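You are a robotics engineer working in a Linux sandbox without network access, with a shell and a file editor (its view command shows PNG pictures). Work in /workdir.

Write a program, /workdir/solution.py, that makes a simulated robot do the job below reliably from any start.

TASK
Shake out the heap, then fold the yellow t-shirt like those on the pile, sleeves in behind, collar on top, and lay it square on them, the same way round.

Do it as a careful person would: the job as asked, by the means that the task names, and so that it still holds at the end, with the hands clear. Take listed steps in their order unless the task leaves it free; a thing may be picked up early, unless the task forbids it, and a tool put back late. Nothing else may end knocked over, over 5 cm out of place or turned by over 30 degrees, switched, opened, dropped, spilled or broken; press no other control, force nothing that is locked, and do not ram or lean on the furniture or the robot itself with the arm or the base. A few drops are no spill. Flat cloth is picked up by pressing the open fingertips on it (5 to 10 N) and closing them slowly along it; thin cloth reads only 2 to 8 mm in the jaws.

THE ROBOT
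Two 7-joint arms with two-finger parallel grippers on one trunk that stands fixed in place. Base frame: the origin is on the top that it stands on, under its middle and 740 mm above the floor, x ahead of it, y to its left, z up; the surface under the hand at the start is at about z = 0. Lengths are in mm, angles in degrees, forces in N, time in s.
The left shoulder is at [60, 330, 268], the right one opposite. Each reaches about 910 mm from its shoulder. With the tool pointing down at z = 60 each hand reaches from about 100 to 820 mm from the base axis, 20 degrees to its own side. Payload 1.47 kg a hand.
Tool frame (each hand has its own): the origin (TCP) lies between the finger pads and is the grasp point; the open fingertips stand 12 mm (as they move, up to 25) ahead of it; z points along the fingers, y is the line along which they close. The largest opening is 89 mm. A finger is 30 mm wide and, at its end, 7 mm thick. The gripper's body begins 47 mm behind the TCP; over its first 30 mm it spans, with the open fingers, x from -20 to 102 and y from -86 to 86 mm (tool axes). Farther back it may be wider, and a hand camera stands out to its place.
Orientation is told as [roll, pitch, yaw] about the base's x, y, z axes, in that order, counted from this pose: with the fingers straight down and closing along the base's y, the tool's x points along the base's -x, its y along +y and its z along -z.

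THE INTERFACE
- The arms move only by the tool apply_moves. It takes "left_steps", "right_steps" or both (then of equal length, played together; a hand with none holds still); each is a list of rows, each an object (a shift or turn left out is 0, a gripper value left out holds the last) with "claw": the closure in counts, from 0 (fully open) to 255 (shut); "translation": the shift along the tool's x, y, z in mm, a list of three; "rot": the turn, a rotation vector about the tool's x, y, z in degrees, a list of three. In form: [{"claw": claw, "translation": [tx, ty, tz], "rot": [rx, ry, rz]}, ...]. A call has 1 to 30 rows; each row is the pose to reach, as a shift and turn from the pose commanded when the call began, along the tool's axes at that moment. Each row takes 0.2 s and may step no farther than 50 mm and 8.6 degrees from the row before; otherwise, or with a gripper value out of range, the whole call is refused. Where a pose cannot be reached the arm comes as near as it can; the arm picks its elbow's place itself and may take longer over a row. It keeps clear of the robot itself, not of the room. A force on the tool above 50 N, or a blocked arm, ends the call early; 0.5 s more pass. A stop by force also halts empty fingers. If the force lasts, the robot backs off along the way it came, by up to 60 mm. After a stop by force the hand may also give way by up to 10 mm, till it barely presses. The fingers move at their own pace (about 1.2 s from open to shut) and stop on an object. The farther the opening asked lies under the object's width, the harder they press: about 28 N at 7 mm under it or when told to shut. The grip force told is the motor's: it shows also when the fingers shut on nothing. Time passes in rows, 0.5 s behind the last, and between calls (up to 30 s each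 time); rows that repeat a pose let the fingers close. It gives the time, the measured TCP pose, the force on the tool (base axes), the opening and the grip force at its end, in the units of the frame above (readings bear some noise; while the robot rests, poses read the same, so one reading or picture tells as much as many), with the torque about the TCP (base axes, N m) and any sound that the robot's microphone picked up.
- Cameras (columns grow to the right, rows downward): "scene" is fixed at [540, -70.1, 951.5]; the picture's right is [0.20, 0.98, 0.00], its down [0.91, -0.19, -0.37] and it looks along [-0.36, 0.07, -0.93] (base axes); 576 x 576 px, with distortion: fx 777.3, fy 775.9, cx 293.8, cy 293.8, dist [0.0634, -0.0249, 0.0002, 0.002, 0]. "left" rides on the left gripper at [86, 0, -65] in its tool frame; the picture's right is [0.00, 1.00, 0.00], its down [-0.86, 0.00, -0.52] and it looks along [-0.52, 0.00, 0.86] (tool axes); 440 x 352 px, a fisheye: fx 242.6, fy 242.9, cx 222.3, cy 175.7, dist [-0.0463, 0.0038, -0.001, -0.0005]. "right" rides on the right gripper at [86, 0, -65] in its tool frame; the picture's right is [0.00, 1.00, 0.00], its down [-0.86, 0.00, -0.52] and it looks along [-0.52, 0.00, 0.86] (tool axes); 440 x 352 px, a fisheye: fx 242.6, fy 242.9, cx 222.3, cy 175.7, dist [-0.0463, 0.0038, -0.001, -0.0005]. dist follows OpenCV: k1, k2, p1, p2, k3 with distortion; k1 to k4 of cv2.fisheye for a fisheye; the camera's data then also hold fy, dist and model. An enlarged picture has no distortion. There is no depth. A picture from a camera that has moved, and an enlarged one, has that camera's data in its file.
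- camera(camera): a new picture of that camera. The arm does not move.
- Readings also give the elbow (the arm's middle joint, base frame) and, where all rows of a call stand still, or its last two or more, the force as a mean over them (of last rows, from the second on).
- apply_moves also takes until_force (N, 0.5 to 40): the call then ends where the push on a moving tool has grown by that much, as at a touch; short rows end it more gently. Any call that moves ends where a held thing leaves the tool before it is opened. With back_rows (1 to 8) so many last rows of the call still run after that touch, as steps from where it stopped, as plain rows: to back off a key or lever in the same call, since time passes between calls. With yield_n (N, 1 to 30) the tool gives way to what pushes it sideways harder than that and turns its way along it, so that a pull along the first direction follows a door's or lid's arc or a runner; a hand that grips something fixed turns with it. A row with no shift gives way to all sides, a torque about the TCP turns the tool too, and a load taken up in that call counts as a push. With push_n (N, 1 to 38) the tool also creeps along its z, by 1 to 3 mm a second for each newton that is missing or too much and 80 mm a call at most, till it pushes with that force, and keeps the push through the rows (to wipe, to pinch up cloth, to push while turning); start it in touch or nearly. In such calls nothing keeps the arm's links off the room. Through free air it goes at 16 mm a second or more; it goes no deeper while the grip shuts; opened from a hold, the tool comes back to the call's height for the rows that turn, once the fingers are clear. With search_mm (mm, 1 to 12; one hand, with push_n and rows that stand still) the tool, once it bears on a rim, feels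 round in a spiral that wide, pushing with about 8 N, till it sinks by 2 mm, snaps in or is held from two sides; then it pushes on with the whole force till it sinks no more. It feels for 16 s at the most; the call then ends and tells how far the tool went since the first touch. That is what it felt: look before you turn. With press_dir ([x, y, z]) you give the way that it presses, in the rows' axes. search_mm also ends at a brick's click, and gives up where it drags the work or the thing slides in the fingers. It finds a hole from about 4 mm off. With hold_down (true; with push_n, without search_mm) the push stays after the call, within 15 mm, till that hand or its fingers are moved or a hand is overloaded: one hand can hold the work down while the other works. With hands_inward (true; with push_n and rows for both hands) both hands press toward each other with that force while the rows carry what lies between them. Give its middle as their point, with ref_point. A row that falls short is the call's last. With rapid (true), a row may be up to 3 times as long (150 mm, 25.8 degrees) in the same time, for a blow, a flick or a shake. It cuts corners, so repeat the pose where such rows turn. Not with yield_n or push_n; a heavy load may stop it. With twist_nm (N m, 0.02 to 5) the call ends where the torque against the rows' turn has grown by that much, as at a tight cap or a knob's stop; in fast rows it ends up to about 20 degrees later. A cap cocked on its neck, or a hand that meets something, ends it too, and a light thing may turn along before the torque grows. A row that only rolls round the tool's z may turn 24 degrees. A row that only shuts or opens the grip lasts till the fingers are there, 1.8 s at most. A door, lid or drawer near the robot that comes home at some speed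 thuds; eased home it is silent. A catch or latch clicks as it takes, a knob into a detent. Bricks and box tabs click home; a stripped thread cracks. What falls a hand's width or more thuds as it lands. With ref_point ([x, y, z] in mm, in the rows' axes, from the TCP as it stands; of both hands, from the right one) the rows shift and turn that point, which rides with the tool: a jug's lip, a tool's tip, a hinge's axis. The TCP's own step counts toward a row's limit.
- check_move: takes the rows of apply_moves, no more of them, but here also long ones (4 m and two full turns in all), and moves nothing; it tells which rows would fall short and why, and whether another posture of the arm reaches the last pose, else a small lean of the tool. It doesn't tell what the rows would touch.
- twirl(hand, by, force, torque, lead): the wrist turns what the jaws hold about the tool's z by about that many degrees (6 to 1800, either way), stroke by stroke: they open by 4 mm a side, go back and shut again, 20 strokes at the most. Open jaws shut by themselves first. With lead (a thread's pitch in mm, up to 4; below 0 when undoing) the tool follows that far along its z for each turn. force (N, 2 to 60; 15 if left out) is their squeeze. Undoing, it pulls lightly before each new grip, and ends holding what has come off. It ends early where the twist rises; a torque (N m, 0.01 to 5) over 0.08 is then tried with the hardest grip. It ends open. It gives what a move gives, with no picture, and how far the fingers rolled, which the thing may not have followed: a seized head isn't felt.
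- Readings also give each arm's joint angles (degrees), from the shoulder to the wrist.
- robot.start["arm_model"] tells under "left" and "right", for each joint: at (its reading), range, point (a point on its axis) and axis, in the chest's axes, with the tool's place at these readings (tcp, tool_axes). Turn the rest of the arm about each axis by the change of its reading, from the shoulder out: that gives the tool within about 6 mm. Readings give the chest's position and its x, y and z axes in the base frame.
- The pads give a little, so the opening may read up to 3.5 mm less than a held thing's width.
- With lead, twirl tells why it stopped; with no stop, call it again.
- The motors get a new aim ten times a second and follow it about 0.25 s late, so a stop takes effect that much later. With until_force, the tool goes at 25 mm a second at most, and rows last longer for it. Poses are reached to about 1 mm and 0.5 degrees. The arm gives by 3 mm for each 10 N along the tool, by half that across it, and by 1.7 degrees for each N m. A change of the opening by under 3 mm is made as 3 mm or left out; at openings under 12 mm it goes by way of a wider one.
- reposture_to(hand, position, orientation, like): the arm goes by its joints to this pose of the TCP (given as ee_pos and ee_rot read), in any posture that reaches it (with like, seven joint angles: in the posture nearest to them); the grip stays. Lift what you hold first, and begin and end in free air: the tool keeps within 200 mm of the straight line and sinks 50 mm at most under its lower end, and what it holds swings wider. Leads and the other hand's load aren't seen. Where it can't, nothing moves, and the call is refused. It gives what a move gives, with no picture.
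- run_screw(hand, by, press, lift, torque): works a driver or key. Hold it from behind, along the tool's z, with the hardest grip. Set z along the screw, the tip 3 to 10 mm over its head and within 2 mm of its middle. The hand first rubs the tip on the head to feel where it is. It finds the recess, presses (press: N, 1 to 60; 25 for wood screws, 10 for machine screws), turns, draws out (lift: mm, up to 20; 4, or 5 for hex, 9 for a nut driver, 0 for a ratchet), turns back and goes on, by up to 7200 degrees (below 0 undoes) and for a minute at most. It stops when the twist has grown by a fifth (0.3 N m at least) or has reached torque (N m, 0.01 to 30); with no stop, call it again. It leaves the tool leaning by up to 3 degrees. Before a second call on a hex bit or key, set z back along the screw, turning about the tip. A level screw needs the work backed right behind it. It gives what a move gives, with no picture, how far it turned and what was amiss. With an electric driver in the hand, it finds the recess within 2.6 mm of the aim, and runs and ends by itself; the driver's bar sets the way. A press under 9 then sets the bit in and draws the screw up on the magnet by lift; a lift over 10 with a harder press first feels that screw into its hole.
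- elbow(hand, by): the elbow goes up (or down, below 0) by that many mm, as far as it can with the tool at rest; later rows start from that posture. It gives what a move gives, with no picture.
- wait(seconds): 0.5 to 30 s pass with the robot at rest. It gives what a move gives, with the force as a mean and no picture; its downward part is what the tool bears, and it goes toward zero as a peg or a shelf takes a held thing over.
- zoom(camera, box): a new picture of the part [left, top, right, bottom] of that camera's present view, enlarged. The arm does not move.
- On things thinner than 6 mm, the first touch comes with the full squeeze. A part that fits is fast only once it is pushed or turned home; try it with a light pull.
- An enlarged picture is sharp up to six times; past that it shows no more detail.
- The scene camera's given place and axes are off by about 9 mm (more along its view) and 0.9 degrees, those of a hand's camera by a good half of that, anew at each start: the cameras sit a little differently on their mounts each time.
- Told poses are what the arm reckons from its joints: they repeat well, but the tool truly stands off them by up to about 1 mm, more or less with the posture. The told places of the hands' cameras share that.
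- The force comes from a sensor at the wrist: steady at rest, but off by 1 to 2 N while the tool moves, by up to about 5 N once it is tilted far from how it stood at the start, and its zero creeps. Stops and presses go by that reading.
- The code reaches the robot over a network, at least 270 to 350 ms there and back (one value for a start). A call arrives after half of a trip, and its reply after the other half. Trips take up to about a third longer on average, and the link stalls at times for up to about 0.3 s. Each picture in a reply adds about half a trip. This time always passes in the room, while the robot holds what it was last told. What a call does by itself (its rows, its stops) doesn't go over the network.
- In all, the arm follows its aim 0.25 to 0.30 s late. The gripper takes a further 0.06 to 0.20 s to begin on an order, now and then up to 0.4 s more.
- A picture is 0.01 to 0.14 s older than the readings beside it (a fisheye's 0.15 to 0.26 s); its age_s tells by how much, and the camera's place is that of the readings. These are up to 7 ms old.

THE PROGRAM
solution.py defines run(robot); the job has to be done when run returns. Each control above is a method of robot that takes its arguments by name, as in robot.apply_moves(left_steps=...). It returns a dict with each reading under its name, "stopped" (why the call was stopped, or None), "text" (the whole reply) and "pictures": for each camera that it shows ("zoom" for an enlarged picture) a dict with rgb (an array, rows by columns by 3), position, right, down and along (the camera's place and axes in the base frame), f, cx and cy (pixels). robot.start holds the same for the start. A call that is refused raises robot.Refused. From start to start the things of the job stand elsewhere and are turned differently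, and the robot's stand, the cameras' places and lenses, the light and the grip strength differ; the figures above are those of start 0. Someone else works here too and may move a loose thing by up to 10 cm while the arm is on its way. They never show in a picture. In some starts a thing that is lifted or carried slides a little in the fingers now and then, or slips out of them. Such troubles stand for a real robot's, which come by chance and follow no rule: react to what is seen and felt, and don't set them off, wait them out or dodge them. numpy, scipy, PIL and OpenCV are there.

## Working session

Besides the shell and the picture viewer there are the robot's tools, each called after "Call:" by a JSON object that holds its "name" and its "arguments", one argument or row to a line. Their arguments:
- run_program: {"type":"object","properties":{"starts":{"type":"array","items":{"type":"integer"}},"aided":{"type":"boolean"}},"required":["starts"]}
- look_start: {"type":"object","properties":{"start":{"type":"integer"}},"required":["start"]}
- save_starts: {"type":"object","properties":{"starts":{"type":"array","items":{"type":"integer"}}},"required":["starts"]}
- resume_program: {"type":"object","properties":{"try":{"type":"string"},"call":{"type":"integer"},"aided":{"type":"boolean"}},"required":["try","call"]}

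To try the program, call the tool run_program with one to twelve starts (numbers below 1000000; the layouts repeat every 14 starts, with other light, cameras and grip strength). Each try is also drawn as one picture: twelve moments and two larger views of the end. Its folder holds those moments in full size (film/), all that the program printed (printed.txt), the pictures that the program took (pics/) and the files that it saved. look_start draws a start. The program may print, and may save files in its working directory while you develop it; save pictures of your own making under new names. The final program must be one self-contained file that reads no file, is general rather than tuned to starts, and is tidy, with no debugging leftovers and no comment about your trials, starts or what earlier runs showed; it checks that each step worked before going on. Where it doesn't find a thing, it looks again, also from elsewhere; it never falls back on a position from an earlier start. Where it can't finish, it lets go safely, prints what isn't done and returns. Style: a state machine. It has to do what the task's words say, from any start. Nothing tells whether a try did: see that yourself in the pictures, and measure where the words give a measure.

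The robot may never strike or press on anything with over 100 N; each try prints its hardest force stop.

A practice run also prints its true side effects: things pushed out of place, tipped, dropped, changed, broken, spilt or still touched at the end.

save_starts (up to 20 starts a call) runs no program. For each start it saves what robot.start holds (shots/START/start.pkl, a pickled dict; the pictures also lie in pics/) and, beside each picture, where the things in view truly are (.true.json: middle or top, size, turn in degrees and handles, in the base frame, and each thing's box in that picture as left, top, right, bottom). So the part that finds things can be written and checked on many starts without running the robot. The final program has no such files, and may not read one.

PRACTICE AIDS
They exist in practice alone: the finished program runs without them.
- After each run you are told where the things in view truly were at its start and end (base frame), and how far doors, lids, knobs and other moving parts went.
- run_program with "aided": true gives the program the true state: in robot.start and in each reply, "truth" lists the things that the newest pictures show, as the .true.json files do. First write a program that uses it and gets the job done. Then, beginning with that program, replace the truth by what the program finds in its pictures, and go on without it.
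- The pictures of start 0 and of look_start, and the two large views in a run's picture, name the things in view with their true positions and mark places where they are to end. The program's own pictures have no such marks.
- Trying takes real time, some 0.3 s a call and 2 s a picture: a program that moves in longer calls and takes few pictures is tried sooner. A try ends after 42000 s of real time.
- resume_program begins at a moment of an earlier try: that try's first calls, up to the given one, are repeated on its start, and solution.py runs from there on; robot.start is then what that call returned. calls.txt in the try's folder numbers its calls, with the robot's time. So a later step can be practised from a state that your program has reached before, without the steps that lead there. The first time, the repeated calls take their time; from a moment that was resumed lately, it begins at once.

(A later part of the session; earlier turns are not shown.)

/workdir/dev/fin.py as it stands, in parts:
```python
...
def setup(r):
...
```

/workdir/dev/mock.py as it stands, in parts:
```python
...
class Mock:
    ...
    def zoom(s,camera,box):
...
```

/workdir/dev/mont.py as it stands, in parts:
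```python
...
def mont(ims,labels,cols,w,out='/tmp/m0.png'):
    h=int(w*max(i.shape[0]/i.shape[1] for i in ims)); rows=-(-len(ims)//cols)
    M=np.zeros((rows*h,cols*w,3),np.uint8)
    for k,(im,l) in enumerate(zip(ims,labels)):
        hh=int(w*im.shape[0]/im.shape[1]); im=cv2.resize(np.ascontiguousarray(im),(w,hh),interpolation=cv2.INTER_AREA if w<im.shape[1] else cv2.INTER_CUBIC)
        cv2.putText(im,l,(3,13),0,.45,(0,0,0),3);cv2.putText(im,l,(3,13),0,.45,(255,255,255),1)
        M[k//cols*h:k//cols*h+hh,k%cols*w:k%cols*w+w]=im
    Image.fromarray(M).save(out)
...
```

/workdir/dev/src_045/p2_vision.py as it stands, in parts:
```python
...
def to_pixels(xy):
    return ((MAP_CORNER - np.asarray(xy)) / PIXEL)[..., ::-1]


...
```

View /tmp/m1.png

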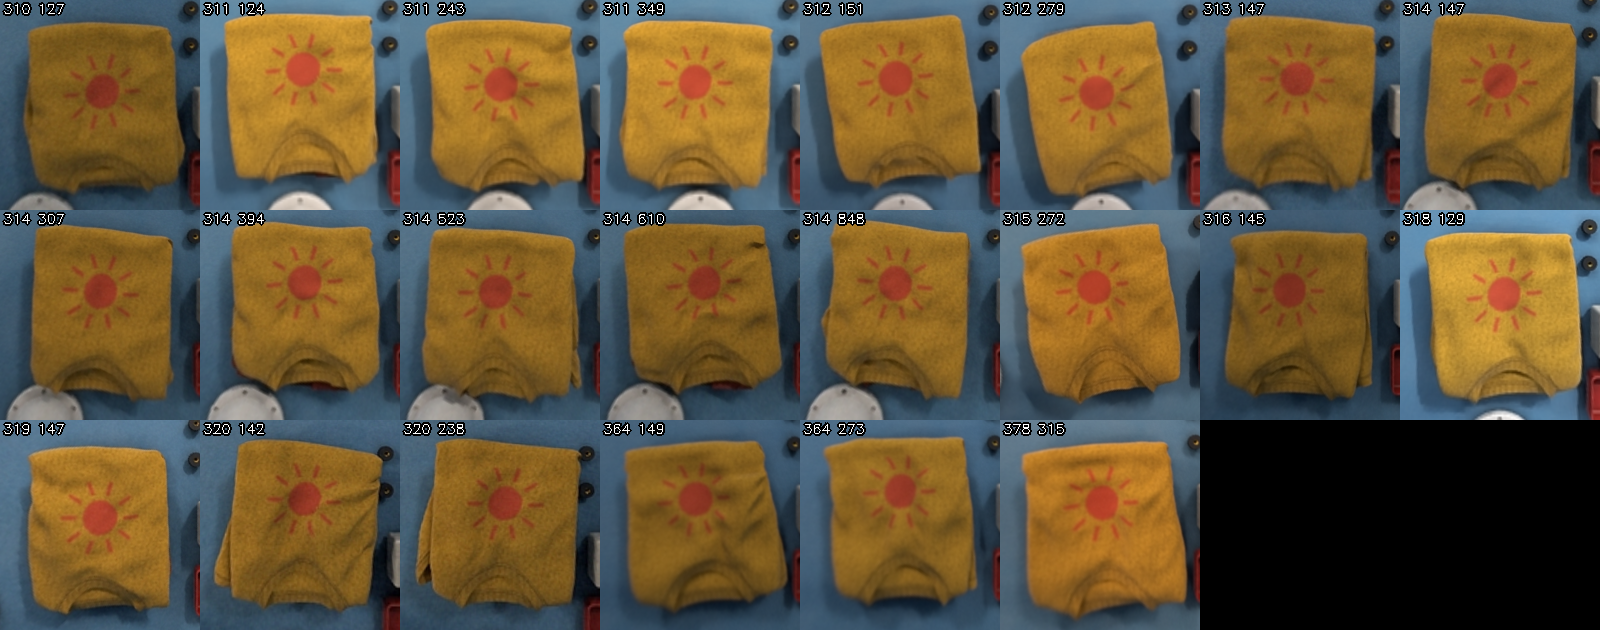

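```bash
cd /workdir && ls dev dev/src_*; grep -rn -i "stand" dev/src_0*/p3_task.py | grep -v stand_back | cut -c1-200 | head -20; ls runs/036_start230 runs/035_start209 | head -60; tail -3 runs/036_start230/log.txt runs/035_start209/log.txt runs/034_start174/log.txt
```

```text
dev:
after.py
chain.py
cross.py
e1.py
e2.py
e3.py
e4.py
e5.py
e6.py
e7.py
e8.py
ed.py
fin.py
fitself.py
geo.py
hook.py
insp.py
kin0.py
l0.py
l1.py
last.sh
lays.py
lays2.py
lib0.py
lib1.py
lib2.py
m.sh
m2.sh
mock.py
mont.py
necks.py
offc.py
pairs.py
part.py
peek.py
pre.py
probe1.py
probe2.py
res.py
res2.py
snaps.py
src_028
src_035
src_036
src_043
src_044
src_045
sum.py
tv.py
views.py
x11.py
x14.py
x15.py
x20.py
x24.py
x28.py
x35.py
x36.py
x37.py
xf.py
xr.py
xr1.py
xr2.py
xr3.py
xr4.py
xr5.py
xr6.py

dev/src_028:
p0_head.py
p1_motion.py
p2_vision.py
p3_task.py

dev/src_035:
p0_head.py
p1_motion.py
p2_vision.py
p3_task.py

dev/src_036:
p0_head.py
p1_motion.py
p2_vision.py
p3_task.py

dev/src_043:
p0_head.py
p1_motion.py
p2_vision.py
p3_task.py

dev/src_044:
p0_head.py
p1_motion.py
p2_vision.py
p3_task.py

dev/src_045:
p0_head.py
p1_motion.py
p2_vision.py
p3_task.py
dev/src_043/p3_task.py:43:STAND_ROOM = 101.0              # the least distance of the shirt's outline from the axis of an arm's stand
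dev/src_043/p3_task.py:758:        off_stand = np.linalg.norm(shirt.points - self.arms.arm["right"].shoulder[:2], axis=1).min() > STAND_ROOM
dev/src_043/p3_task.py:762:        square = (off_stand and np.abs(edges).max() < 15 + slack
dev/src_043/p3_task.py:771:            self.drape_error += 0.6 * (edges.mean(0) + (0 if off_stand else 12, 0)) @ axes
dev/src_044/p3_task.py:44:STAND_ROOM = 101.0              # the least distance of the shirt's outline from the axis of an arm's stand
dev/src_044/p3_task.py:224:        Where the left arm stands beside that part, the shirt is laid with its hem nearer to the
dev/src_044/p3_task.py:225:        robot: that turns its far sleeve away from the arm's stand.
dev/src_044/p3_task.py:792:        if neat and square and self.stand_gap(shirt) > 0:
dev/src_044/p3_task.py:797:            self.drape_error += 0.4 * np.clip(edges.mean(0) + (12 * (self.stand_gap(shirt) <= 0), 0), -30, 30) @ axes
dev/src_044/p3_task.py:800:    def stand_gap(self, shape):
dev/src_044/p3_task.py:801:        """How far a shape on the pile keeps from the right arm's stand."""
dev/src_044/p3_task.py:802:        return np.linalg.norm(shape.points - self.arms.arm["right"].shoulder[:2], axis=1).min() - STAND_ROOM
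dev/src_044/p3_task.py:814:        off_stand = np.clip((24 - self.stand_gap(self.pile)) / 2, 0, 8)
dev/src_044/p3_task.py:815:        start = self.target - self.drape_error + forward * (short - length / 2 - PULL + off_stand)
dev/src_045/p3_task.py:45:STAND_ROOM = 101.0              # the least distance of the shirt's outline from the axis of an arm's stand
dev/src_045/p3_task.py:226:        Where the left arm stands beside that part, the shirt is laid with its hem nearer to the
dev/src_045/p3_task.py:227:        robot: that turns its far sleeve away from the arm's stand.
dev/src_045/p3_task.py:808:        at_stand = self.stand_gap(shirt) <= 0
dev/src_045/p3_task.py:809:        if neat and square and not at_stand:
dev/src_045/p3_task.py:814:            self.drape_error += 0.4 * np.clip(edges.mean(0) + (12 * at_stand, 0), -30, 30) @ axes
runs/035_start209:
calls.txt
film
film.png
log.txt
pics
printed.txt
snap084_carry.jpg
snap086_carry.jpg
snap088_carry.jpg
snap091_carry.jpg
solution.py
v01_survey.pkl
v02_assess.pkl
v03_spread.pkl
v04_assess.pkl
v05_take_sleeve.pkl
v06_assess.pkl
v07_assess.pkl
v08_assess.pkl
v09_assess.pkl
v10_assess.pkl
v11_carry.pkl
v12_carry.pkl
v13_inspect.pkl
v14_spread.pkl
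v15_assess.pkl

runs/036_start230:
calls.txt
film
film.png
log.txt
pics
printed.txt
solution.py
v01_survey.pkl
v02_assess.pkl
v03_spread.pkl
v04_assess.pkl
v05_take_sleeve.pkl
v06_assess.pkl
v07_assess.pkl
v08_assess.pkl
v09_assess.pkl
v10_assess.pkl
v11_carry.pkl
v12_carry.pkl
v13_assess.pkl
v14_carry.pkl
v15_carry.pkl
v16_inspect.pkltail: option used in invalid context -- 3
```

```bash
cd /workdir && cat > dev/fv.py <<'E'
"python3 dev/fv.py RUNDIR FROM TO [cols]: maps of the pictures of a final-build run"
import sys; sys.path.insert(0,'/workdir/dev'); from fin import *
j,P,S=setup(sys.argv[1]); ims=[];n=[]
for p in P:
    if int(sys.argv[2])<=int(p['n'])<=int(sys.argv[3]):
        h='right' if np.linalg.norm(p['position']-P[6]['position'])<40 else 'left'
        v=j.V(p,h,4); x0,y0=np.int_(to_pixels((j.edge+60,j.middle+380))); x1,y1=np.int_(to_pixels((-20,j.middle-620))); ims.append(v.rgb[y0:y1,x0:x1]); n.append(f"{S} {p['n']}")
k=int(sys.argv[4]) if len(sys.argv)>4 else 4; mont(ims,n,k,1600//k)
E
python3 dev/fv.py runs/045_start314 140 200
```

```text
(no output)
```

View /tmp/m0.png

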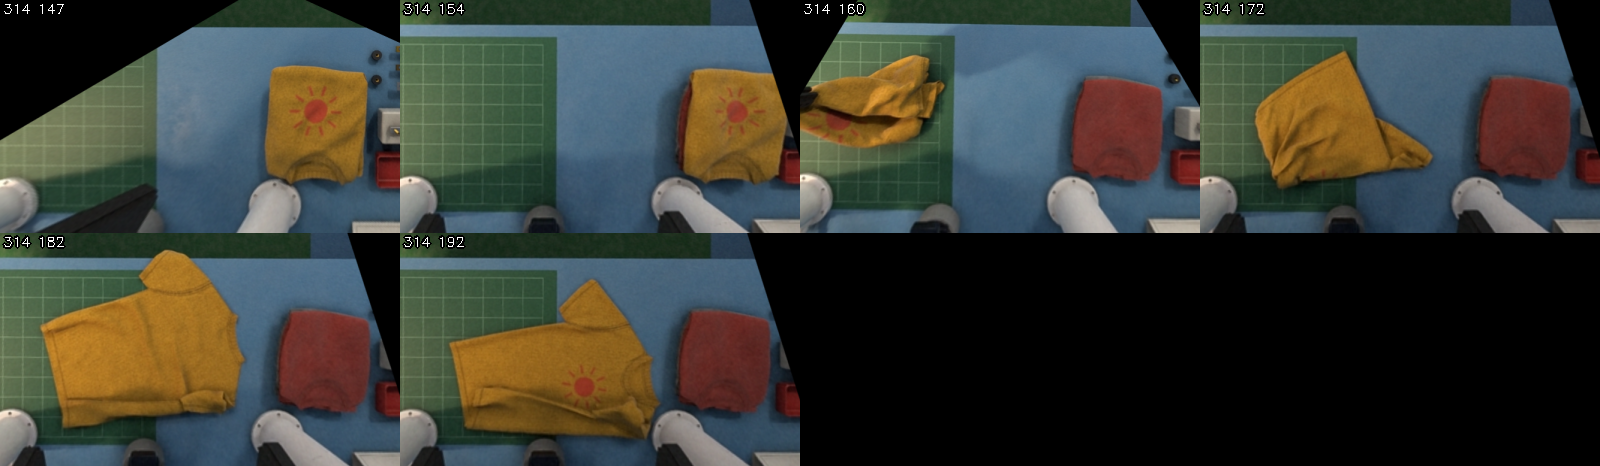

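```bash
cd /workdir && tail -n 4 runs/036_start230/log.txt | cut -c1-250; python3 - <<'E'
import cv2,glob,numpy as np
ims=[]
for r in ['036_start230','034_start174','045_start314','045_start312']:
    f=sorted(glob.glob(f'/workdir/runs/{r}/pics/*zoom.png'),key=lambda f:int(f.split('/')[-1].split('_')[0]))[-1]; a=cv2.resize(cv2.imread(f),(400,400))
    g=sorted(glob.glob(f'/workdir/runs/{r}/film/*.png'))[-1]; b=cv2.imread(g); h=b.shape[0]; b=cv2.resize(b[h*4//10:,:h*6//10],(400,400),interpolation=cv2.INTER_CUBIC)
    ims.append(np.vstack([a,b]))
cv2.imwrite('/tmp/m0.png',np.hstack(ims))
E
```

```text
      plan worst 22 now 23 elbow err 0 3 lean [  0.   0. 180.] [  0.   8. 153.]
   #102 pic v16_inspect ([[161, -513, 50], [183, -345, 46], [233, -405, 64], [261, -480, 49]], [139.0, -416.0, 35.0], 0.29, 74.0)
   insp size 243 217 rough 4 flare 10 fill 0.91 print 1818 edges fold 7 collar 2 sides 2 -0 ang 0.8 red 3 crease 0 None
The shirt lies folded on the pile.
```

View /tmp/m0.png

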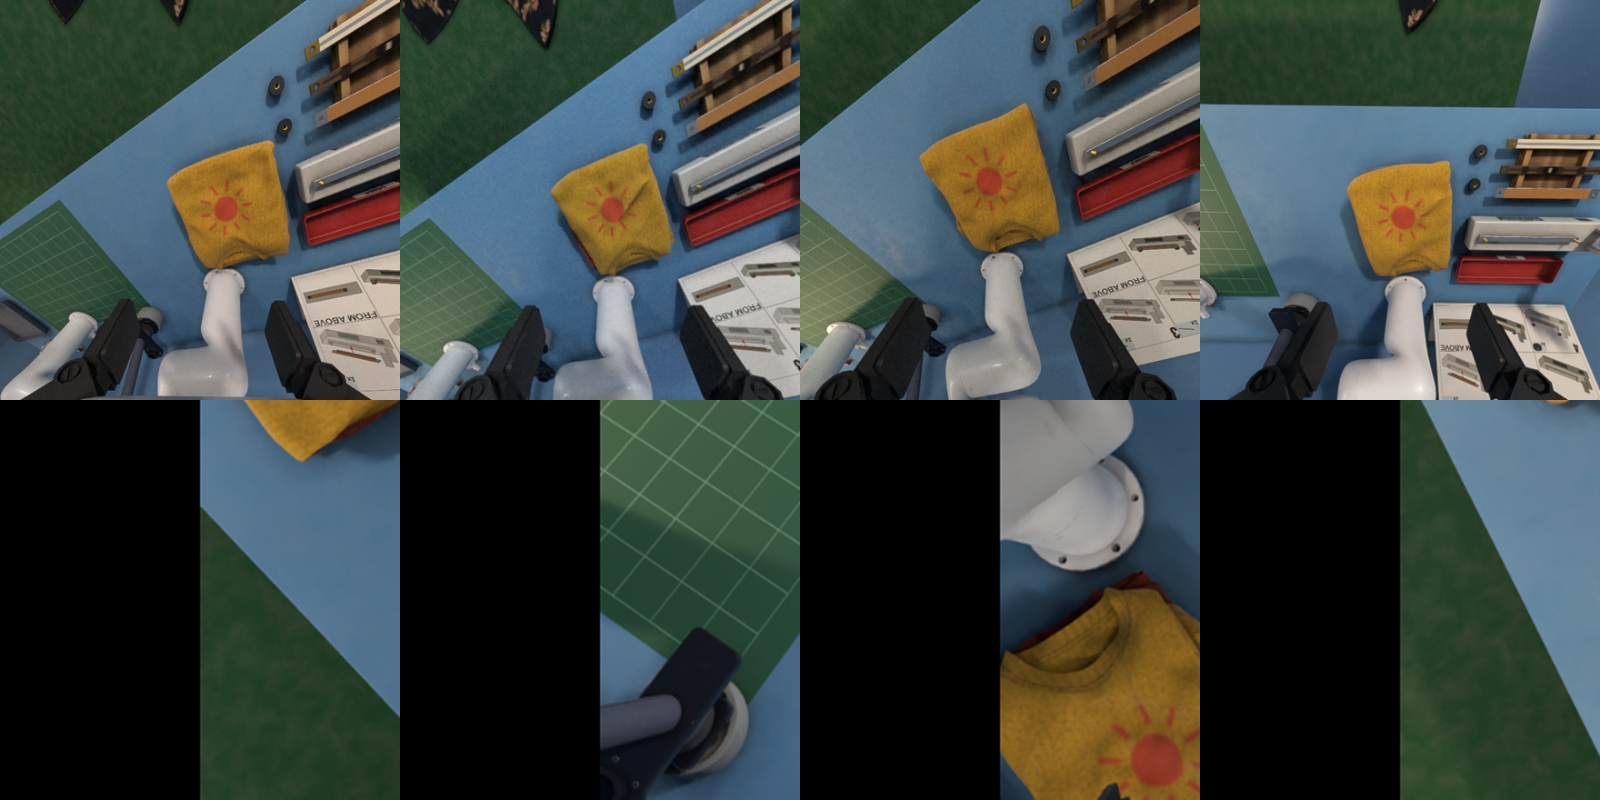

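```bash
cd /workdir && for r in runs/04[34]_* runs/03[56]_*; do grep -A9 -E "insp .* spread" $r/log.txt | grep -A2 grips | cut -c1-150 | sed "s|^|${r:5} |" | grep -v "plan worst" | grep -v -- "--$"; done; cat runs/045_start378/printed.txt; grep -n -v -E "apply_moves$|zoom$" runs/045_start378/calls.txt | head -30
```

```text
043_start286    grips {'r': ([355.0, -517.0], 220, 0)} 
043_start286    #147 t=478.1 [3964] apply l [467, 353, 355] F[0, 0, 0] o40.6 r [375, -504, 77] F[0, -1, 17] o6.2  
043_start291    grips {'r': ([300.0, -647.0], 233, 0)} 
043_start291    #176 t=584.3 [5154] apply l [419, 350, 356] F[0, -1, 0] o39.9 r [312, -643, 74] F[2, -1, 10] o3.4  
043_start293    grips {'l': ([177.0, -354.0], 226, 0)} 
043_start293    #145 t=488.4 [3892] apply l [203, -264, 199] F[-1, 0, 0] o50.5 r [486, -652, 354] F[0, 0, 0] o88.8  
043_start293    #146 t=490.6 [3897] apply l [176, -323, 105] F[0, 0, 0] o50.5 r [486, -652, 354] F[0, 0, 0] o88.8  SHORT time_s: 490.6
043_start293    grips {'r': ([378.0, -498.0], 232, 0)} 
043_start293    #287 t=982.3 [7102] apply l [468, 352, 356] F[0, 0, 0] o40.5 r [392, -491, 73] F[2, -2, 8] o4.9  
044_start297    grips {'r': ([378.0, -400.0], 228, 0)} 
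044_start297    #113 t=387.9 [3216] apply l [472, 399, 356] F[0, 0, 0] o40.0 r [390, -393, 73] F[2, -3, 10] o5.7  
044_start300    grips {'l': ([363.0, -372.0], 132, 0)} 
044_start300    #99 t=325.6 [2684] apply l [363, -359, 76] F[0, 3, 10] o5.6 r [481, -673, 356] F[0, -1, 1] o88.8  
044_start301    grips {'r': ([269.0, -629.0], 231, 0)} 
044_start301    #122 t=411.4 [3402] apply l [419, 348, 356] F[0, 0, 0] o40.3 r [278, -630, 75] F[3, -2, 9] o6.4  
044_start302    grips {'r': ([297.0, -660.0], 225, 0)} 
044_start302    #99 t=351.7 [2804] apply l [419, 349, 355] F[0, 0, 0] o40.3 r [310, -653, 75] F[3, 0, 7] o4.9  
044_start305    grips {'r': ([307.0, -641.0], 227, 0)} 
044_start305    #114 t=388.3 [3273] apply l [419, 348, 356] F[0, 0, 0] o40.4 r [314, -642, 76] F[1, -1, 10] o6.8  
044_start305    grips {'r': ([315.0, -503.0], 142, 0)} 
044_start305    #242 t=867.8 [6463] apply l [420, 347, 354] F[0, 0, 0] o40.4 r [320, -503, 74] F[0, 2, 12] o6.4  
035_start209    grips {'l': ([357.0, -338.0], 151, 0)} 
035_start209    #100 t=316.4 [2831] apply l [358, -332, 75] F[0, 2, 7] o4.7 r [479, -631, 356] F[0, 0, 0] o88.3  
036_start231    grips {'r': ([81.0, -656.0], 124, 0)} 
036_start231    #94 t=327.4 [2708] apply l [418, 349, 354] F[0, 0, 0] o39.9 r [83, -655, 76] F[-3, -1, 7] o4.0  
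036_start235    grips {'r': ([302.0, -504.0], 140, 0)} 
036_start235    #136 t=463.8 [3512] apply l [422, 347, 356] F[0, 0, 0] o40.6 r [309, -502, 74] F[1, 6, 14] o6.7  
036_start235    grips {'r': ([124.0, -664.0], 132, 0)} 
036_start235    #250 t=881.9 [6974] apply l [421, 348, 357] F[0, 0, 0] o40.6 r [118, -657, 74] F[-2, 2, 12] o3.8  
036_start236    grips {'r': ([401.0, -431.0], 212, 0)} 
036_start236    #170 t=584.4 [4290] apply l [468, 393, 356] F[0, 0, 0] o40.7 r [426, -417, 76] F[3, -5, 16] o3.7  
take_edge: the right hand holds no cloth
take_edge: the right hand holds no cloth
take_edge: the right hand holds no cloth
fold_far_side: stopped in row 21 (right hand): the arm was blocked; the commanded pose is now the measured one
The shirt lies folded on the pile.
2:2 6.9 s reposture_to
3:3 10.8 s reposture_to
18:18 43.1 s reposture_to
19:19 45.4 s reposture_to
33:33 91.2 s reposture_to
53:53 155.2 s reposture_to
54:54 156.6 s reposture_to
71:71 224.4 s reposture_to
72:72 225.9 s reposture_to
89:89 295.5 s reposture_to
90:90 296.9 s reposture_to
99:99 327.7 s reposture_to
108:108 360.2 s reposture_to
109:109 361.6 s reposture_to
118:118 393.9 s reposture_to
127:127 433.1 s reposture_to
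136:136 470.8 s reposture_to
137:137 472.3 s reposture_to
146:146 509.5 s reposture_to
147:147 510.8 s reposture_to
157:157 546.2 s reposture_to
186:186 644.0 s reposture_to
187:187 645.5 s reposture_to
196:196 679.8 s reposture_to
218:218 764.4 s reposture_to
219:219 765.9 s reposture_to
228:228 804.0 s reposture_to
229:229 805.3 s reposture_to
243:243 858.2 s reposture_to
248:248 883.3 s reposture_to
```

```bash
cd /workdir && python3 dev/fv.py runs/045_start378 150 320 5
```

```text
(no output)
```

View /tmp/m0.png

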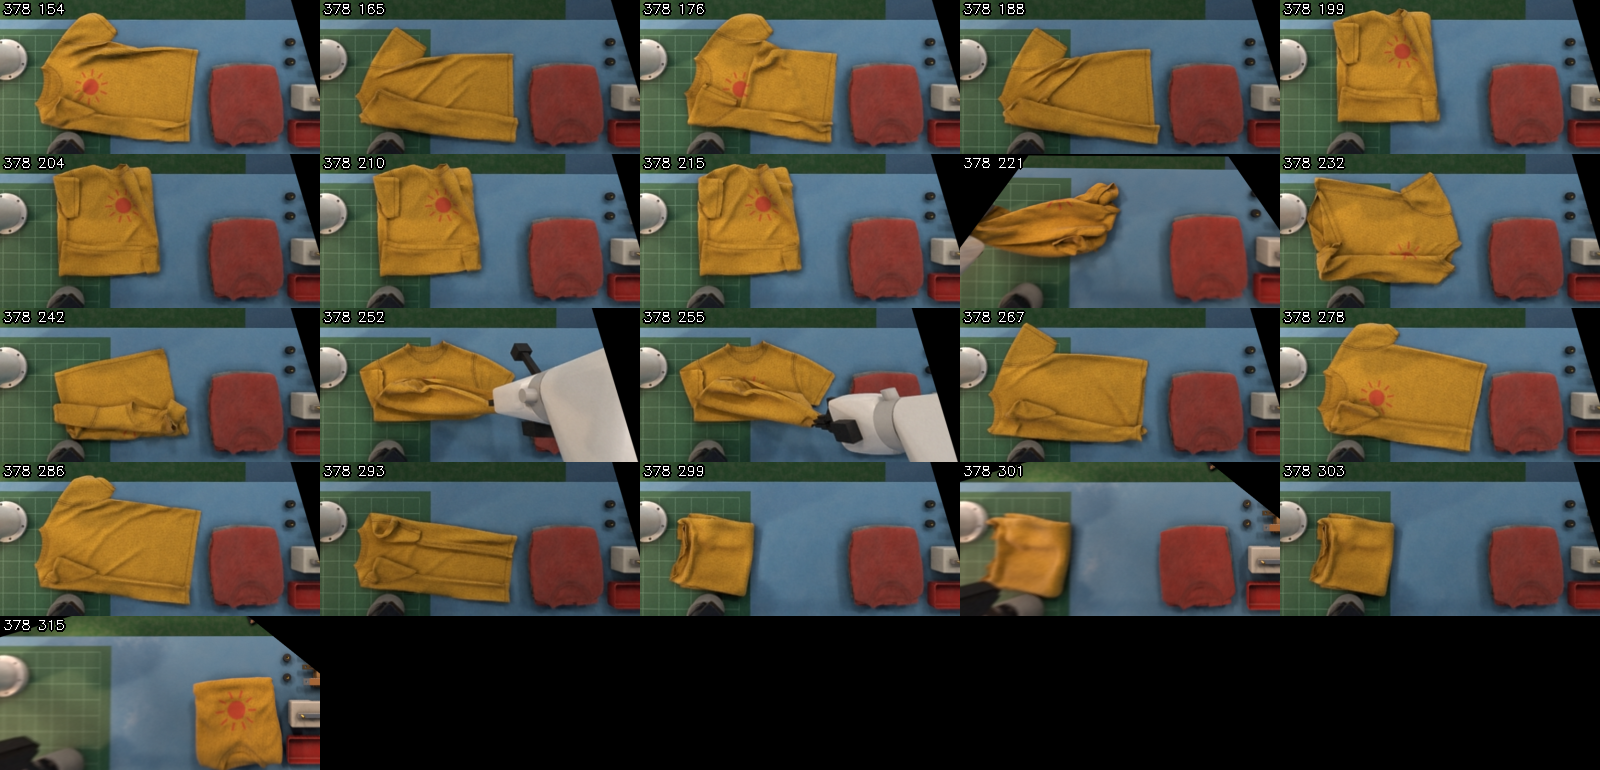

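```bash
cd /workdir && wc -l src/*.py && cat src/p0_head.py src/p1_motion.py
```

```text
   51 src/p0_head.py
  385 src/p1_motion.py
  389 src/p2_vision.py
  860 src/p3_task.py
 1685 total
"""Shake out the yellow t-shirt, fold it like those on the pile and lay it on them.

Lengths are in mm and angles in degrees. Work is done in the table's frame: the base frame turned
about z so that x points straight at the table's far edge.
"""
import itertools
from collections import Counter
from contextlib import suppress
from dataclasses import dataclass, field, replace

import cv2
import numpy as np
from scipy.spatial.transform import Rotation

HANDS = ("left", "right")
SIDE = {"left": 1, "right": -1}
OTHER = {"left": "right", "right": "left"}


def unit(v):
    return np.asarray(v, float) / (np.linalg.norm(v) + 1e-9)


def bearing(v):
    return float(np.degrees(np.arctan2(v[1], v[0])))


def heading(angle):
    return np.array([np.cos(np.radians(angle)), np.sin(np.radians(angle))])


def leftward(v):
    return np.array([-v[1], v[0]])


def turned(v, angle):
    return heading(bearing(v) + angle) * np.linalg.norm(v)


def nearest(angle, to, period=360):
    """The angle that equals `angle` up to whole periods and lies nearest to `to`."""
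    return to + (angle - to + period / 2) % period - period / 2


def angle_between(a, b):
    return nearest(bearing(b) - bearing(a), 0)


class Setback(Exception):
    """A step did not work; the scene has to be looked at anew."""


# ---------------------------------------------------------------------------------------------
# Arms: a model that foresees postures and clearances, and the moves built on it.
# A pose is [x, y, z, lean x, lean y, yaw]: where the fingertips are and which way they point.

TOOL_DOWN = np.diag([-1.0, 1.0, -1.0])
FINGER = 25.0           # fingertips ahead of the TCP
FINGER_CORNER = 11.0    # half the width of a fingertip
ELBOW_RANGE = (42, 178)
WANTED_GAP = 22.0
WALL = 680.0            # free room behind the table's far edge
ELBOW_CAP = 48.0        # radius of the elbow's ends, which stand out twice as far as its balls
MOST_ROWS = 30
HAND_BALLS = np.array([  # x, y, z from the fingertips in tool axes, and radius
    [0, 0, -272, 48], [0, 0, -210, 42], [0, 0, -155, 42], [0, 28, -112, 38], [0, -28, -112, 38],
    [88, 0, -97, 24], [52, 0, -125, 14], [-42, 0, -108, 22],
    [0, 44, -62, 24], [0, -44, -62, 24], [0, 0, -24, 26]], float)
BALL_RADII = np.r_[82, 82, 74, 74, 55, 55, 56, 56, 50, 48, 48, 48, 48, HAND_BALLS[:, 3]]
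STAND, UPPER_ARM, WRIST, HAND, FINGERS = 4, 6, 10, 13, -3   # where these parts end or begin among the balls
MAST_BALLS = np.array([[0, 0, 15, 56], [8, 0, 62, 46]]
                      + [[-5 - 0.07 * h, 0, 100 + h, 30] for h in range(0, 650, 50)], float)
LEAN_GRID = np.array([(a, b) for a in range(-32, 33, 8) for b in range(-32, 33, 8)
                      if np.hypot(a, b) <= 34], float)
MOST_LEAN = 66.0
PILE_TOP = 40.0


def tool_axes(poses):
    poses = np.atleast_2d(poses)
    zero = np.zeros(len(poses))
    lean = Rotation.from_rotvec(np.c_[poses[:, 4], -poses[:, 3], zero], degrees=True)
    yaw = Rotation.from_rotvec(np.c_[zero, zero, poses[:, 5]], degrees=True)
    return (lean * yaw).as_matrix() @ TOOL_DOWN


def tcp_of(pose):
    """The TCP that brings the lowest corner of the fingertips to the pose's height."""
    axes = tool_axes(pose)[0]
    return pose[:3] - FINGER * axes[:, 2] + [0, 0, FINGER_CORNER * abs(axes[2, 0])]


def turn_between(a, b):
    """How far the tool turns on the way from one pose to another."""
    straight = Rotation.from_matrix(tool_axes(a)[0].T @ tool_axes(b)[0]).magnitude()
    return max(np.degrees(straight), np.linalg.norm(b[3:] - a[3:]))


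def gaps(centres, radii, other_centres, other_radii):
    """Smallest gap between each set of balls and each of the other sets."""
    a = centres.reshape(-1, 3).astype(np.float32)
    b = other_centres.reshape(-1, 3).astype(np.float32)
    square = (a * a).sum(1)[:, None] + (b * b).sum(1) - 2 * a @ b.T
    apart = np.sqrt(np.maximum(square, 0)).reshape(len(centres), len(radii), len(other_centres), -1)
    return ((apart - other_radii.astype(np.float32)).min(3) - radii[:, None]).min(1)


def arm_gaps(left_balls, right_balls):
    """The gaps between postures of the two arms, with room for elbows and wrists to stray."""
    padded = np.r_[BALL_RADII[UPPER_ARM:HAND] + 12, BALL_RADII[HAND:]]
    return np.minimum(gaps(left_balls, BALL_RADII, right_balls, BALL_RADII),
                      gaps(left_balls[:, UPPER_ARM:], padded, right_balls[:, UPPER_ARM:], padded))


class Arm:
    """Kinematics of one arm, for many postures at once."""

    def __init__(self, model, chest, frame):
        self.zero = np.array(model["at"], float)
        self.limits = np.array(model["range"], float)
        self.limits[3] = ELBOW_RANGE
        self.points = (np.array(model["point"]) + chest) @ frame.T
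        self.axes = np.array([unit(a) for a in model["axis"]]) @ frame.T
        self.tool = frame @ np.array(model["tool_axes"]).T
        self.tip = frame @ (np.array(model["tcp"]) + chest) + FINGER * self.tool[:, 2]
        self.skews = np.array([np.cross(np.eye(3), a) for a in self.axes])
        self.shoulder = self.points[0]

    def chain(self, joints):
        turn = np.radians(joints - self.zero)[:, :, None, None]
        steps = np.eye(3) + np.sin(turn) * self.skews + (1 - np.cos(turn)) * (self.skews @ self.skews)
        rot = np.broadcast_to(np.eye(3), (len(joints), 3, 3))
        place, last = np.zeros((len(joints), 3)), np.zeros(3)
        points, axes = [], []
        for i in range(7):
            place = place + rot @ (self.points[i] - last)
            last = self.points[i]
            points.append(place)
            axes.append(rot @ self.axes[i])
            rot = rot @ steps[:, i]
        return np.stack(points, 1), np.stack(axes, 1), place + rot @ (self.tip - last), rot @ self.tool

    def follow(self, joints, start, goals, pieces=4):
        """The postures in which straight moves to the goal poses end, and by how far they miss."""
        joints = np.tile(joints, (len(goals), 1))
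        for share in [*np.linspace(0, 1, pieces + 1)[1:], 1, 1]:
            poses = start + share * (goals - start)
            points, axes, tip, tool = self.chain(joints)
            twist = np.cross(tool, tool_axes(poses), axis=1).sum(2) / 2
            error = np.c_[(poses[:, :3] - tip) / 300, twist]
            jacobian = np.concatenate([np.cross(axes, tip[:, None] - points) / 300, axes], 2)
            gram = jacobian.transpose(0, 2, 1) @ jacobian + 2e-3 * np.eye(6)
            joints = joints + np.degrees(jacobian @ np.linalg.solve(gram, error[..., None]))[..., 0]
        return joints, 300 * np.linalg.norm(error, axis=1)

    def elbow_up(self, pose):
        """The posture with the elbow on top that reaches a pose."""
        azimuth = bearing(pose[:2] - self.shoulder[:2])
        joints = np.array([0.0, 0, 0, 110, 0, 70, 0])
        joints[0] = self.axes[0, 2] * (azimuth - bearing(self.chain(joints[None])[2][0] - self.shoulder))
        seed = np.r_[self.chain(joints[None])[2][0], 0, 0, azimuth + 180]
        return self.follow(joints, seed, pose[None], 12)[0][0]

    def easy_lean(self, xy):
        """The hand leans to reach far out, and the other way to work close to its own stand."""
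        out = np.asarray(xy) - self.shoulder[:2]
        return unit(out) * np.interp(np.linalg.norm(out), [90, 230, 620, 905], [-45, 0, 0, 58])

    def balls(self, joints):
        points, axes, tip, tool = self.chain(joints)
        shoulder, bend, elbow, wrist = (points[:, i] for i in (0, 2, 3, 4))
        forearm = ((wrist - elbow) * axes[:, 4]).sum(1)[:, None] * axes[:, 4]
        arm = [shoulder * [1, 1, 0.2], shoulder * [1, 1, 0.55],
               shoulder + 48 * axes[:, 1], shoulder - 48 * axes[:, 1],
               0.62 * shoulder + 0.38 * bend, 0.3 * shoulder + 0.7 * bend,
               elbow + 35 * axes[:, 3], elbow - 35 * axes[:, 3],
               wrist - 0.75 * forearm, wrist - 0.5 * forearm, wrist - 0.25 * forearm,
               wrist + 28 * axes[:, 5], wrist - 28 * axes[:, 5]]
        hand = tip[:, None] + HAND_BALLS[:, :3] @ tool.transpose(0, 2, 1)
        return np.concatenate([np.stack(arm, 1), hand], 1)


@dataclass
class Aim:
    """Where one hand is to go. The lean is only a wish; without one the hand keeps its lean."""
    xy: object
    z: float
    yaw: float
    lean: object = (0, 0)
    level: bool = False     # both fingertips have to stay equally high
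    leeway: float = 20.0    # how readily the lean may differ from the wish
    upright: bool = False   # level fingers may not lean at all


@dataclass
class Leg:
    """A straight stretch of motion of one or both hands."""
    aims: dict = field(default_factory=dict)
    jaws: dict = field(default_factory=dict)    # openings
    pace: float = 46                            # mm a row
    rest: int = 0                               # rows to stay at the end


@dataclass
class Plan:
    poses: dict
    joints: dict
    stations: list = field(default_factory=list)    # (leg, the poses along it)
    cost: float = 0.0
    worst: float = np.inf                           # least clearance, or less if out of reach
    safe: bool = True


class Arms:
    """Plans and plays the moves of both arms."""

    def __init__(self, robot):
        self.robot = robot
        self.reading = robot.start
        self.set_room(0.0, None, None)

    def set_room(self, angle, edge, pile):
        """Turn the frame to the table; its far edge and the pile bound the free room."""
        start = self.robot.start
        self.frame = Rotation.from_euler("z", -angle, degrees=True).as_matrix()
        self.arm = {h: Arm(start["arm_model"][h], np.array(start["chest position"]), self.frame)
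                    for h in HANDS}
        self.mast = MAST_BALLS[:, :3] @ self.frame.T
        self.edge, self.pile = edge, pile
        self.pose = {h: self.measured(h) for h in HANDS}

    def joints(self, hand):
        return np.array(self.reading[hand + "_joint angles"], float)

    def opening(self, hand):
        return self.reading[hand + "_opening"]

    def measured(self, hand, yaw_near=None):
        rot = Rotation.from_euler("xyz", self.reading[hand + "_ee_rot"], degrees=True).as_matrix()
        axes = self.frame @ rot @ TOOL_DOWN
        tip = self.frame @ self.reading[hand + "_ee_pos"] + FINGER * axes[:, 2]
        tip[2] -= FINGER_CORNER * abs(axes[2, 0])
        lean = unit(axes[:2, 2]) * np.degrees(np.arctan2(np.hypot(*axes[:2, 2]), -axes[2, 2]))
        spin = TOOL_DOWN @ tool_axes(np.r_[tip, lean, 0])[0].T @ axes @ TOOL_DOWN
        if yaw_near is None:
            yaw_near = self.easy_yaw(hand, tip) + SIDE[hand] * self.joints(hand)[6]
        return np.r_[tip, lean, nearest(bearing(spin[:, 0]), yaw_near)]

    def easy_yaw(self, hand, xy):
        """The yaw at which the wrist is in the middle of its range."""
        return bearing(np.asarray(xy)[:2] - self.arm[hand].shoulder[:2]) + 180

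    def yaws(self, hand, xy, closing):
        """The two yaws at which the fingers close along a direction."""
        first = nearest(bearing(closing) - 90, self.easy_yaw(hand, xy), 180)
        return first, nearest(first + 180, self.easy_yaw(hand, xy))

    def room_gap(self, balls):
        """Clearance of each posture from the table, the things on it, the wall and its own stand."""
        moving, radii = balls[:, STAND:], BALL_RADII[STAND:]
        gap = gaps(moving, radii, self.mast[None], MAST_BALLS[:, 3])[:, 0]
        own = np.linalg.norm(balls[:, WRIST:, None] - balls[:, None, :STAND], axis=3)
        own[:, FINGERS:] -= 13
        gap = np.minimum(gap, (own - BALL_RADII[WRIST:, None] - BALL_RADII[:STAND]).min((1, 2)))
        own = np.linalg.norm(balls[:, HAND:, None] - balls[:, None, STAND:UPPER_ARM], axis=3)
        gap = np.minimum(gap, (own - BALL_RADII[HAND:, None] - BALL_RADII[STAND:UPPER_ARM]).min((1, 2)) + 8)
        above = moving[..., 2] - radii
        gap = np.minimum(gap, above[:, :-1].min(1) + 8)
        if self.pile is not None:
            beyond = self.pile.centre[1] - moving[..., 1] + radii
            behind = moving[..., 0] - radii - (self.edge - WALL)
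            elbow = balls[:, UPPER_ARM:UPPER_ARM + 2, 0]
            gap = np.minimum(gap, elbow.mean(1) - np.ptp(elbow, axis=1) - ELBOW_CAP - (self.edge - WALL))
            low = np.maximum(150 - beyond, above - 120)
            tall = np.maximum(380 - beyond, above - 500)
            back = np.maximum.reduce([200 - beyond, above - 320, behind - 280])
            pile = 3 * np.maximum(self.pile.outside(moving[..., :2]) - radii - 6, above - PILE_TOP + 14)
            gap = np.minimum(gap, np.minimum.reduce([behind, low, tall, back, pile]).min(1))
        return gap

    def _choices(self, hand, plan, aim):
        """Candidate poses for a hand's next station with their postures, balls, costs and margins."""
        arm, pose, joints = self.arm[hand], plan.poses[hand], plan.joints[hand]
        if aim is None:
            return pose[None], joints[None], arm.balls(joints[None]), np.zeros(1), np.full(1, np.inf)
        if aim.lean is None:
            leans = wish = pose[None, 3:5]
        elif aim.level:
            wish = aim.lean
            leans = np.outer([0] if aim.upright else np.arange(-56, 57, 4), heading(aim.yaw))
        else:
            wish = aim.lean
            leans = LEAN_GRID + wish
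            leans = leans[np.linalg.norm(leans, axis=1) < MOST_LEAN]
        goals = np.array([[*aim.xy, aim.z, *lean, aim.yaw] for lean in leans])
        postures, miss = arm.follow(joints, pose, goals)
        balls = arm.balls(postures)
        slack = np.minimum(postures - arm.limits[:, 0], arm.limits[:, 1] - postures).min(1)
        halfway = arm.balls((joints + postures) / 2)
        margin = np.minimum.reduce([self.room_gap(balls), self.room_gap(halfway), 4 * slack, 30 - 5 * miss])
        cost = (((leans - wish) / aim.leeway) ** 2 + ((leans - pose[3:5]) / 30) ** 2).sum(1)
        cost += (((postures - joints) / 80) ** 2).sum(1) + (np.maximum(WANTED_GAP - margin, 0) / 7) ** 2
        return goals, postures, balls, cost, margin

    def clearance(self):
        balls = [self.arm[h].balls(self.joints(h)[None]) for h in HANDS]
        return min(arm_gaps(*balls)[0, 0], *(self.room_gap(b)[0] for b in balls))

    def plan(self, legs, least=-9):
        """Choose the leans along some legs so that the arms reach and stay clear."""
        plan = Plan(dict(self.pose), {h: self.joints(h) for h in HANDS})
        least = min(least, self.clearance() - 3)
        for leg in legs:
            start = dict(plan.poses)
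            shifts = {h: np.r_[a.xy, a.z, a.yaw] - start[h][[0, 1, 2, 5]] for h, a in leg.aims.items()}
            pieces = max([1] + [round(np.linalg.norm(s * [1, 1, 1, 2]) / 100) for s in shifts.values()])
            poses = []
            for share in np.arange(1, pieces + 1) / pieces:
                aims = {}
                for h, a in leg.aims.items():
                    x, y, z, yaw = start[h][[0, 1, 2, 5]] + share * shifts[h]
                    lean = None if a.lean is None else self.arm[h].easy_lean((x, y)) + a.lean
                    aims[h] = replace(a, xy=(x, y), z=z, yaw=yaw, lean=lean, level=a.level and share == 1)
                left, right = (self._choices(h, plan, aims.get(h)) for h in HANDS)
                between = arm_gaps(left[2], right[2])
                cost = left[3][:, None] + right[3] + (np.maximum(WANTED_GAP - between, 0) / 7) ** 2
                i, j = np.unravel_index(cost.argmin(), cost.shape)
                joints = {"left": left[1][i], "right": right[1][j]}
                passing = arm_gaps(*(self.arm[h].balls(np.linspace(plan.joints[h], joints[h], 5)[1:])
                                     for h in HANDS))
                plan.poses, plan.joints = {"left": left[0][i], "right": right[0][j]}, joints
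                plan.cost += cost[i, j]
                plan.worst = min(plan.worst, passing.diagonal().min(), left[4][i], right[4][j])
                if plan.worst < least:
                    plan.safe = False
                    return plan
                poses.append(plan.poses)
            plan.stations.append((leg, poses))
        return plan

    def best(self, options, legs_of, least=0):
        """The option whose legs are the easiest for the arms, or None if none is safe."""
        plans = [self.plan(legs_of(option), least) for option in options]
        costs = [(plan.cost, i) for i, plan in enumerate(plans) if plan.safe]
        return options[min(costs)[1]] if costs else None

    def keeps(self, legs, least):
        """Whether some legs keep a clearance."""
        return self.plan(legs, least).worst >= least

    def _rows(self, legs, rapid):
        """The poses and openings of each row along some legs."""
        plan = self.plan(legs)
        if not plan.safe:
            raise Setback("a move is out of reach or too tight")
        hands = [h for h in HANDS if any(h in leg.aims or h in leg.jaws for leg in legs)]
        rows, last = [], self.pose
        turn_limit = 22 if rapid else 7.8
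        for leg, stations in plan.stations:
            line = [last] + stations
            lengths = [max(max(np.linalg.norm(tcp_of(b[h]) - tcp_of(a[h])) / leg.pace,
                               turn_between(a[h], b[h]) / turn_limit, 1e-3) for h in hands)
                       for a, b in zip(line, stations)]
            marks = np.r_[0, np.cumsum(lengths)]
            count = max(1, int(np.ceil(marks[-1] - 0.01)))
            for mark in np.r_[np.linspace(0, marks[-1], count + 1)[1:], [marks[-1]] * leg.rest]:
                poses = {h: np.array([np.interp(mark, marks, values)
                                      for values in zip(*(p[h] for p in line))]) for h in hands}
                rows.append((poses, leg.jaws))
            last = stations[-1]
        return rows

    def _steps(self, rows):
        """The same as the robot takes them: from the present poses and in the tools' axes."""
        steps = {}
        for hand in rows[0][0]:
            axes, tcp = tool_axes(self.pose[hand])[0], tcp_of(self.pose[hand])
            steps[hand + "_steps"] = []
            for poses, jaws in rows:
                turn = Rotation.from_matrix(axes.T @ tool_axes(poses[hand])[0])
                row = {"translation": (axes.T @ (tcp_of(poses[hand]) - tcp)).tolist(),
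                       "rot": turn.as_rotvec(degrees=True).tolist()}
                if hand in jaws:
                    row["claw"] = int(round(np.interp(jaws[hand], [0, 8.1, 88.8], [255, 230, 0])))
                steps[hand + "_steps"].append(row)
        return steps

    def reaches(self, legs):
        """Whether the robot itself finds that some rapid legs are within reach."""
        return (self.plan(legs).safe
                and "fall short" not in self.robot.check_move(**self._steps(self._rows(legs, True)))["text"])

    def move(self, legs, **stops):
        """Play some legs; tells whether they ended at the force asked for."""
        rows = self._rows(legs, stops.get("rapid"))
        size = int(np.ceil(len(rows) / np.ceil(len(rows) / MOST_ROWS)))
        return any(self._play(rows[first:first + size], stops) for first in range(0, len(rows), size))

    def _play(self, rows, stops):
        self.reading = self.robot.apply_moves(**self._steps(rows), **stops)
        stopped, short = self.reading["stopped"], False
        for hand, goal in rows[-1][0].items():
            pose = self.measured(hand, goal[5])
            give = 0.5 * np.linalg.norm(self.reading[hand + "_contact_force"])
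            missed = np.linalg.norm((pose - goal) * [1, 1, 0.4, 2, 2, 2]) > 10 + give
            self.pose[hand] = self.measured(hand) if missed else pose if stopped else goal
            short |= missed
        if stopped and "until_force" in stops and "left the tool" not in stopped:
            return True
        if stopped or short:
            raise Setback(stopped or "an arm fell short")
        return False

    def swing_gap(self, hand, posture, other_posture):
        """The least clearance while an arm goes to a posture by its joints."""
        way = self.arm[hand].balls(np.linspace(self.joints(hand), posture, 12))
        other = self.arm[OTHER[hand]].balls(other_posture[None])
        return min(gaps(way, BALL_RADII, other, BALL_RADII)[1:].min(), self.room_gap(way)[1:].min() + 10)

    def settle(self, hand, pose):
        """Bring an empty hand to a pose by its joints, with the elbow on top, unless it stands so."""
        posture = self.arm[hand].elbow_up(pose)
        if np.abs(posture - self.joints(hand)).max() < 12:
            return True
        if self.swing_gap(hand, posture, self.joints(OTHER[hand])) < 0:
            return False
        rot = Rotation.from_matrix(self.frame.T @ tool_axes(pose)[0] @ TOOL_DOWN)
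        try:
            self.reading = self.robot.reposture_to(
                hand=hand, position=(self.frame.T @ tcp_of(pose)).tolist(),
                orientation=rot.as_euler("xyz", degrees=True).tolist(), like=posture.tolist())
        except self.robot.Refused:
            return False
        self.pose[hand] = self.measured(hand)
        return not self.reading["stopped"]
```

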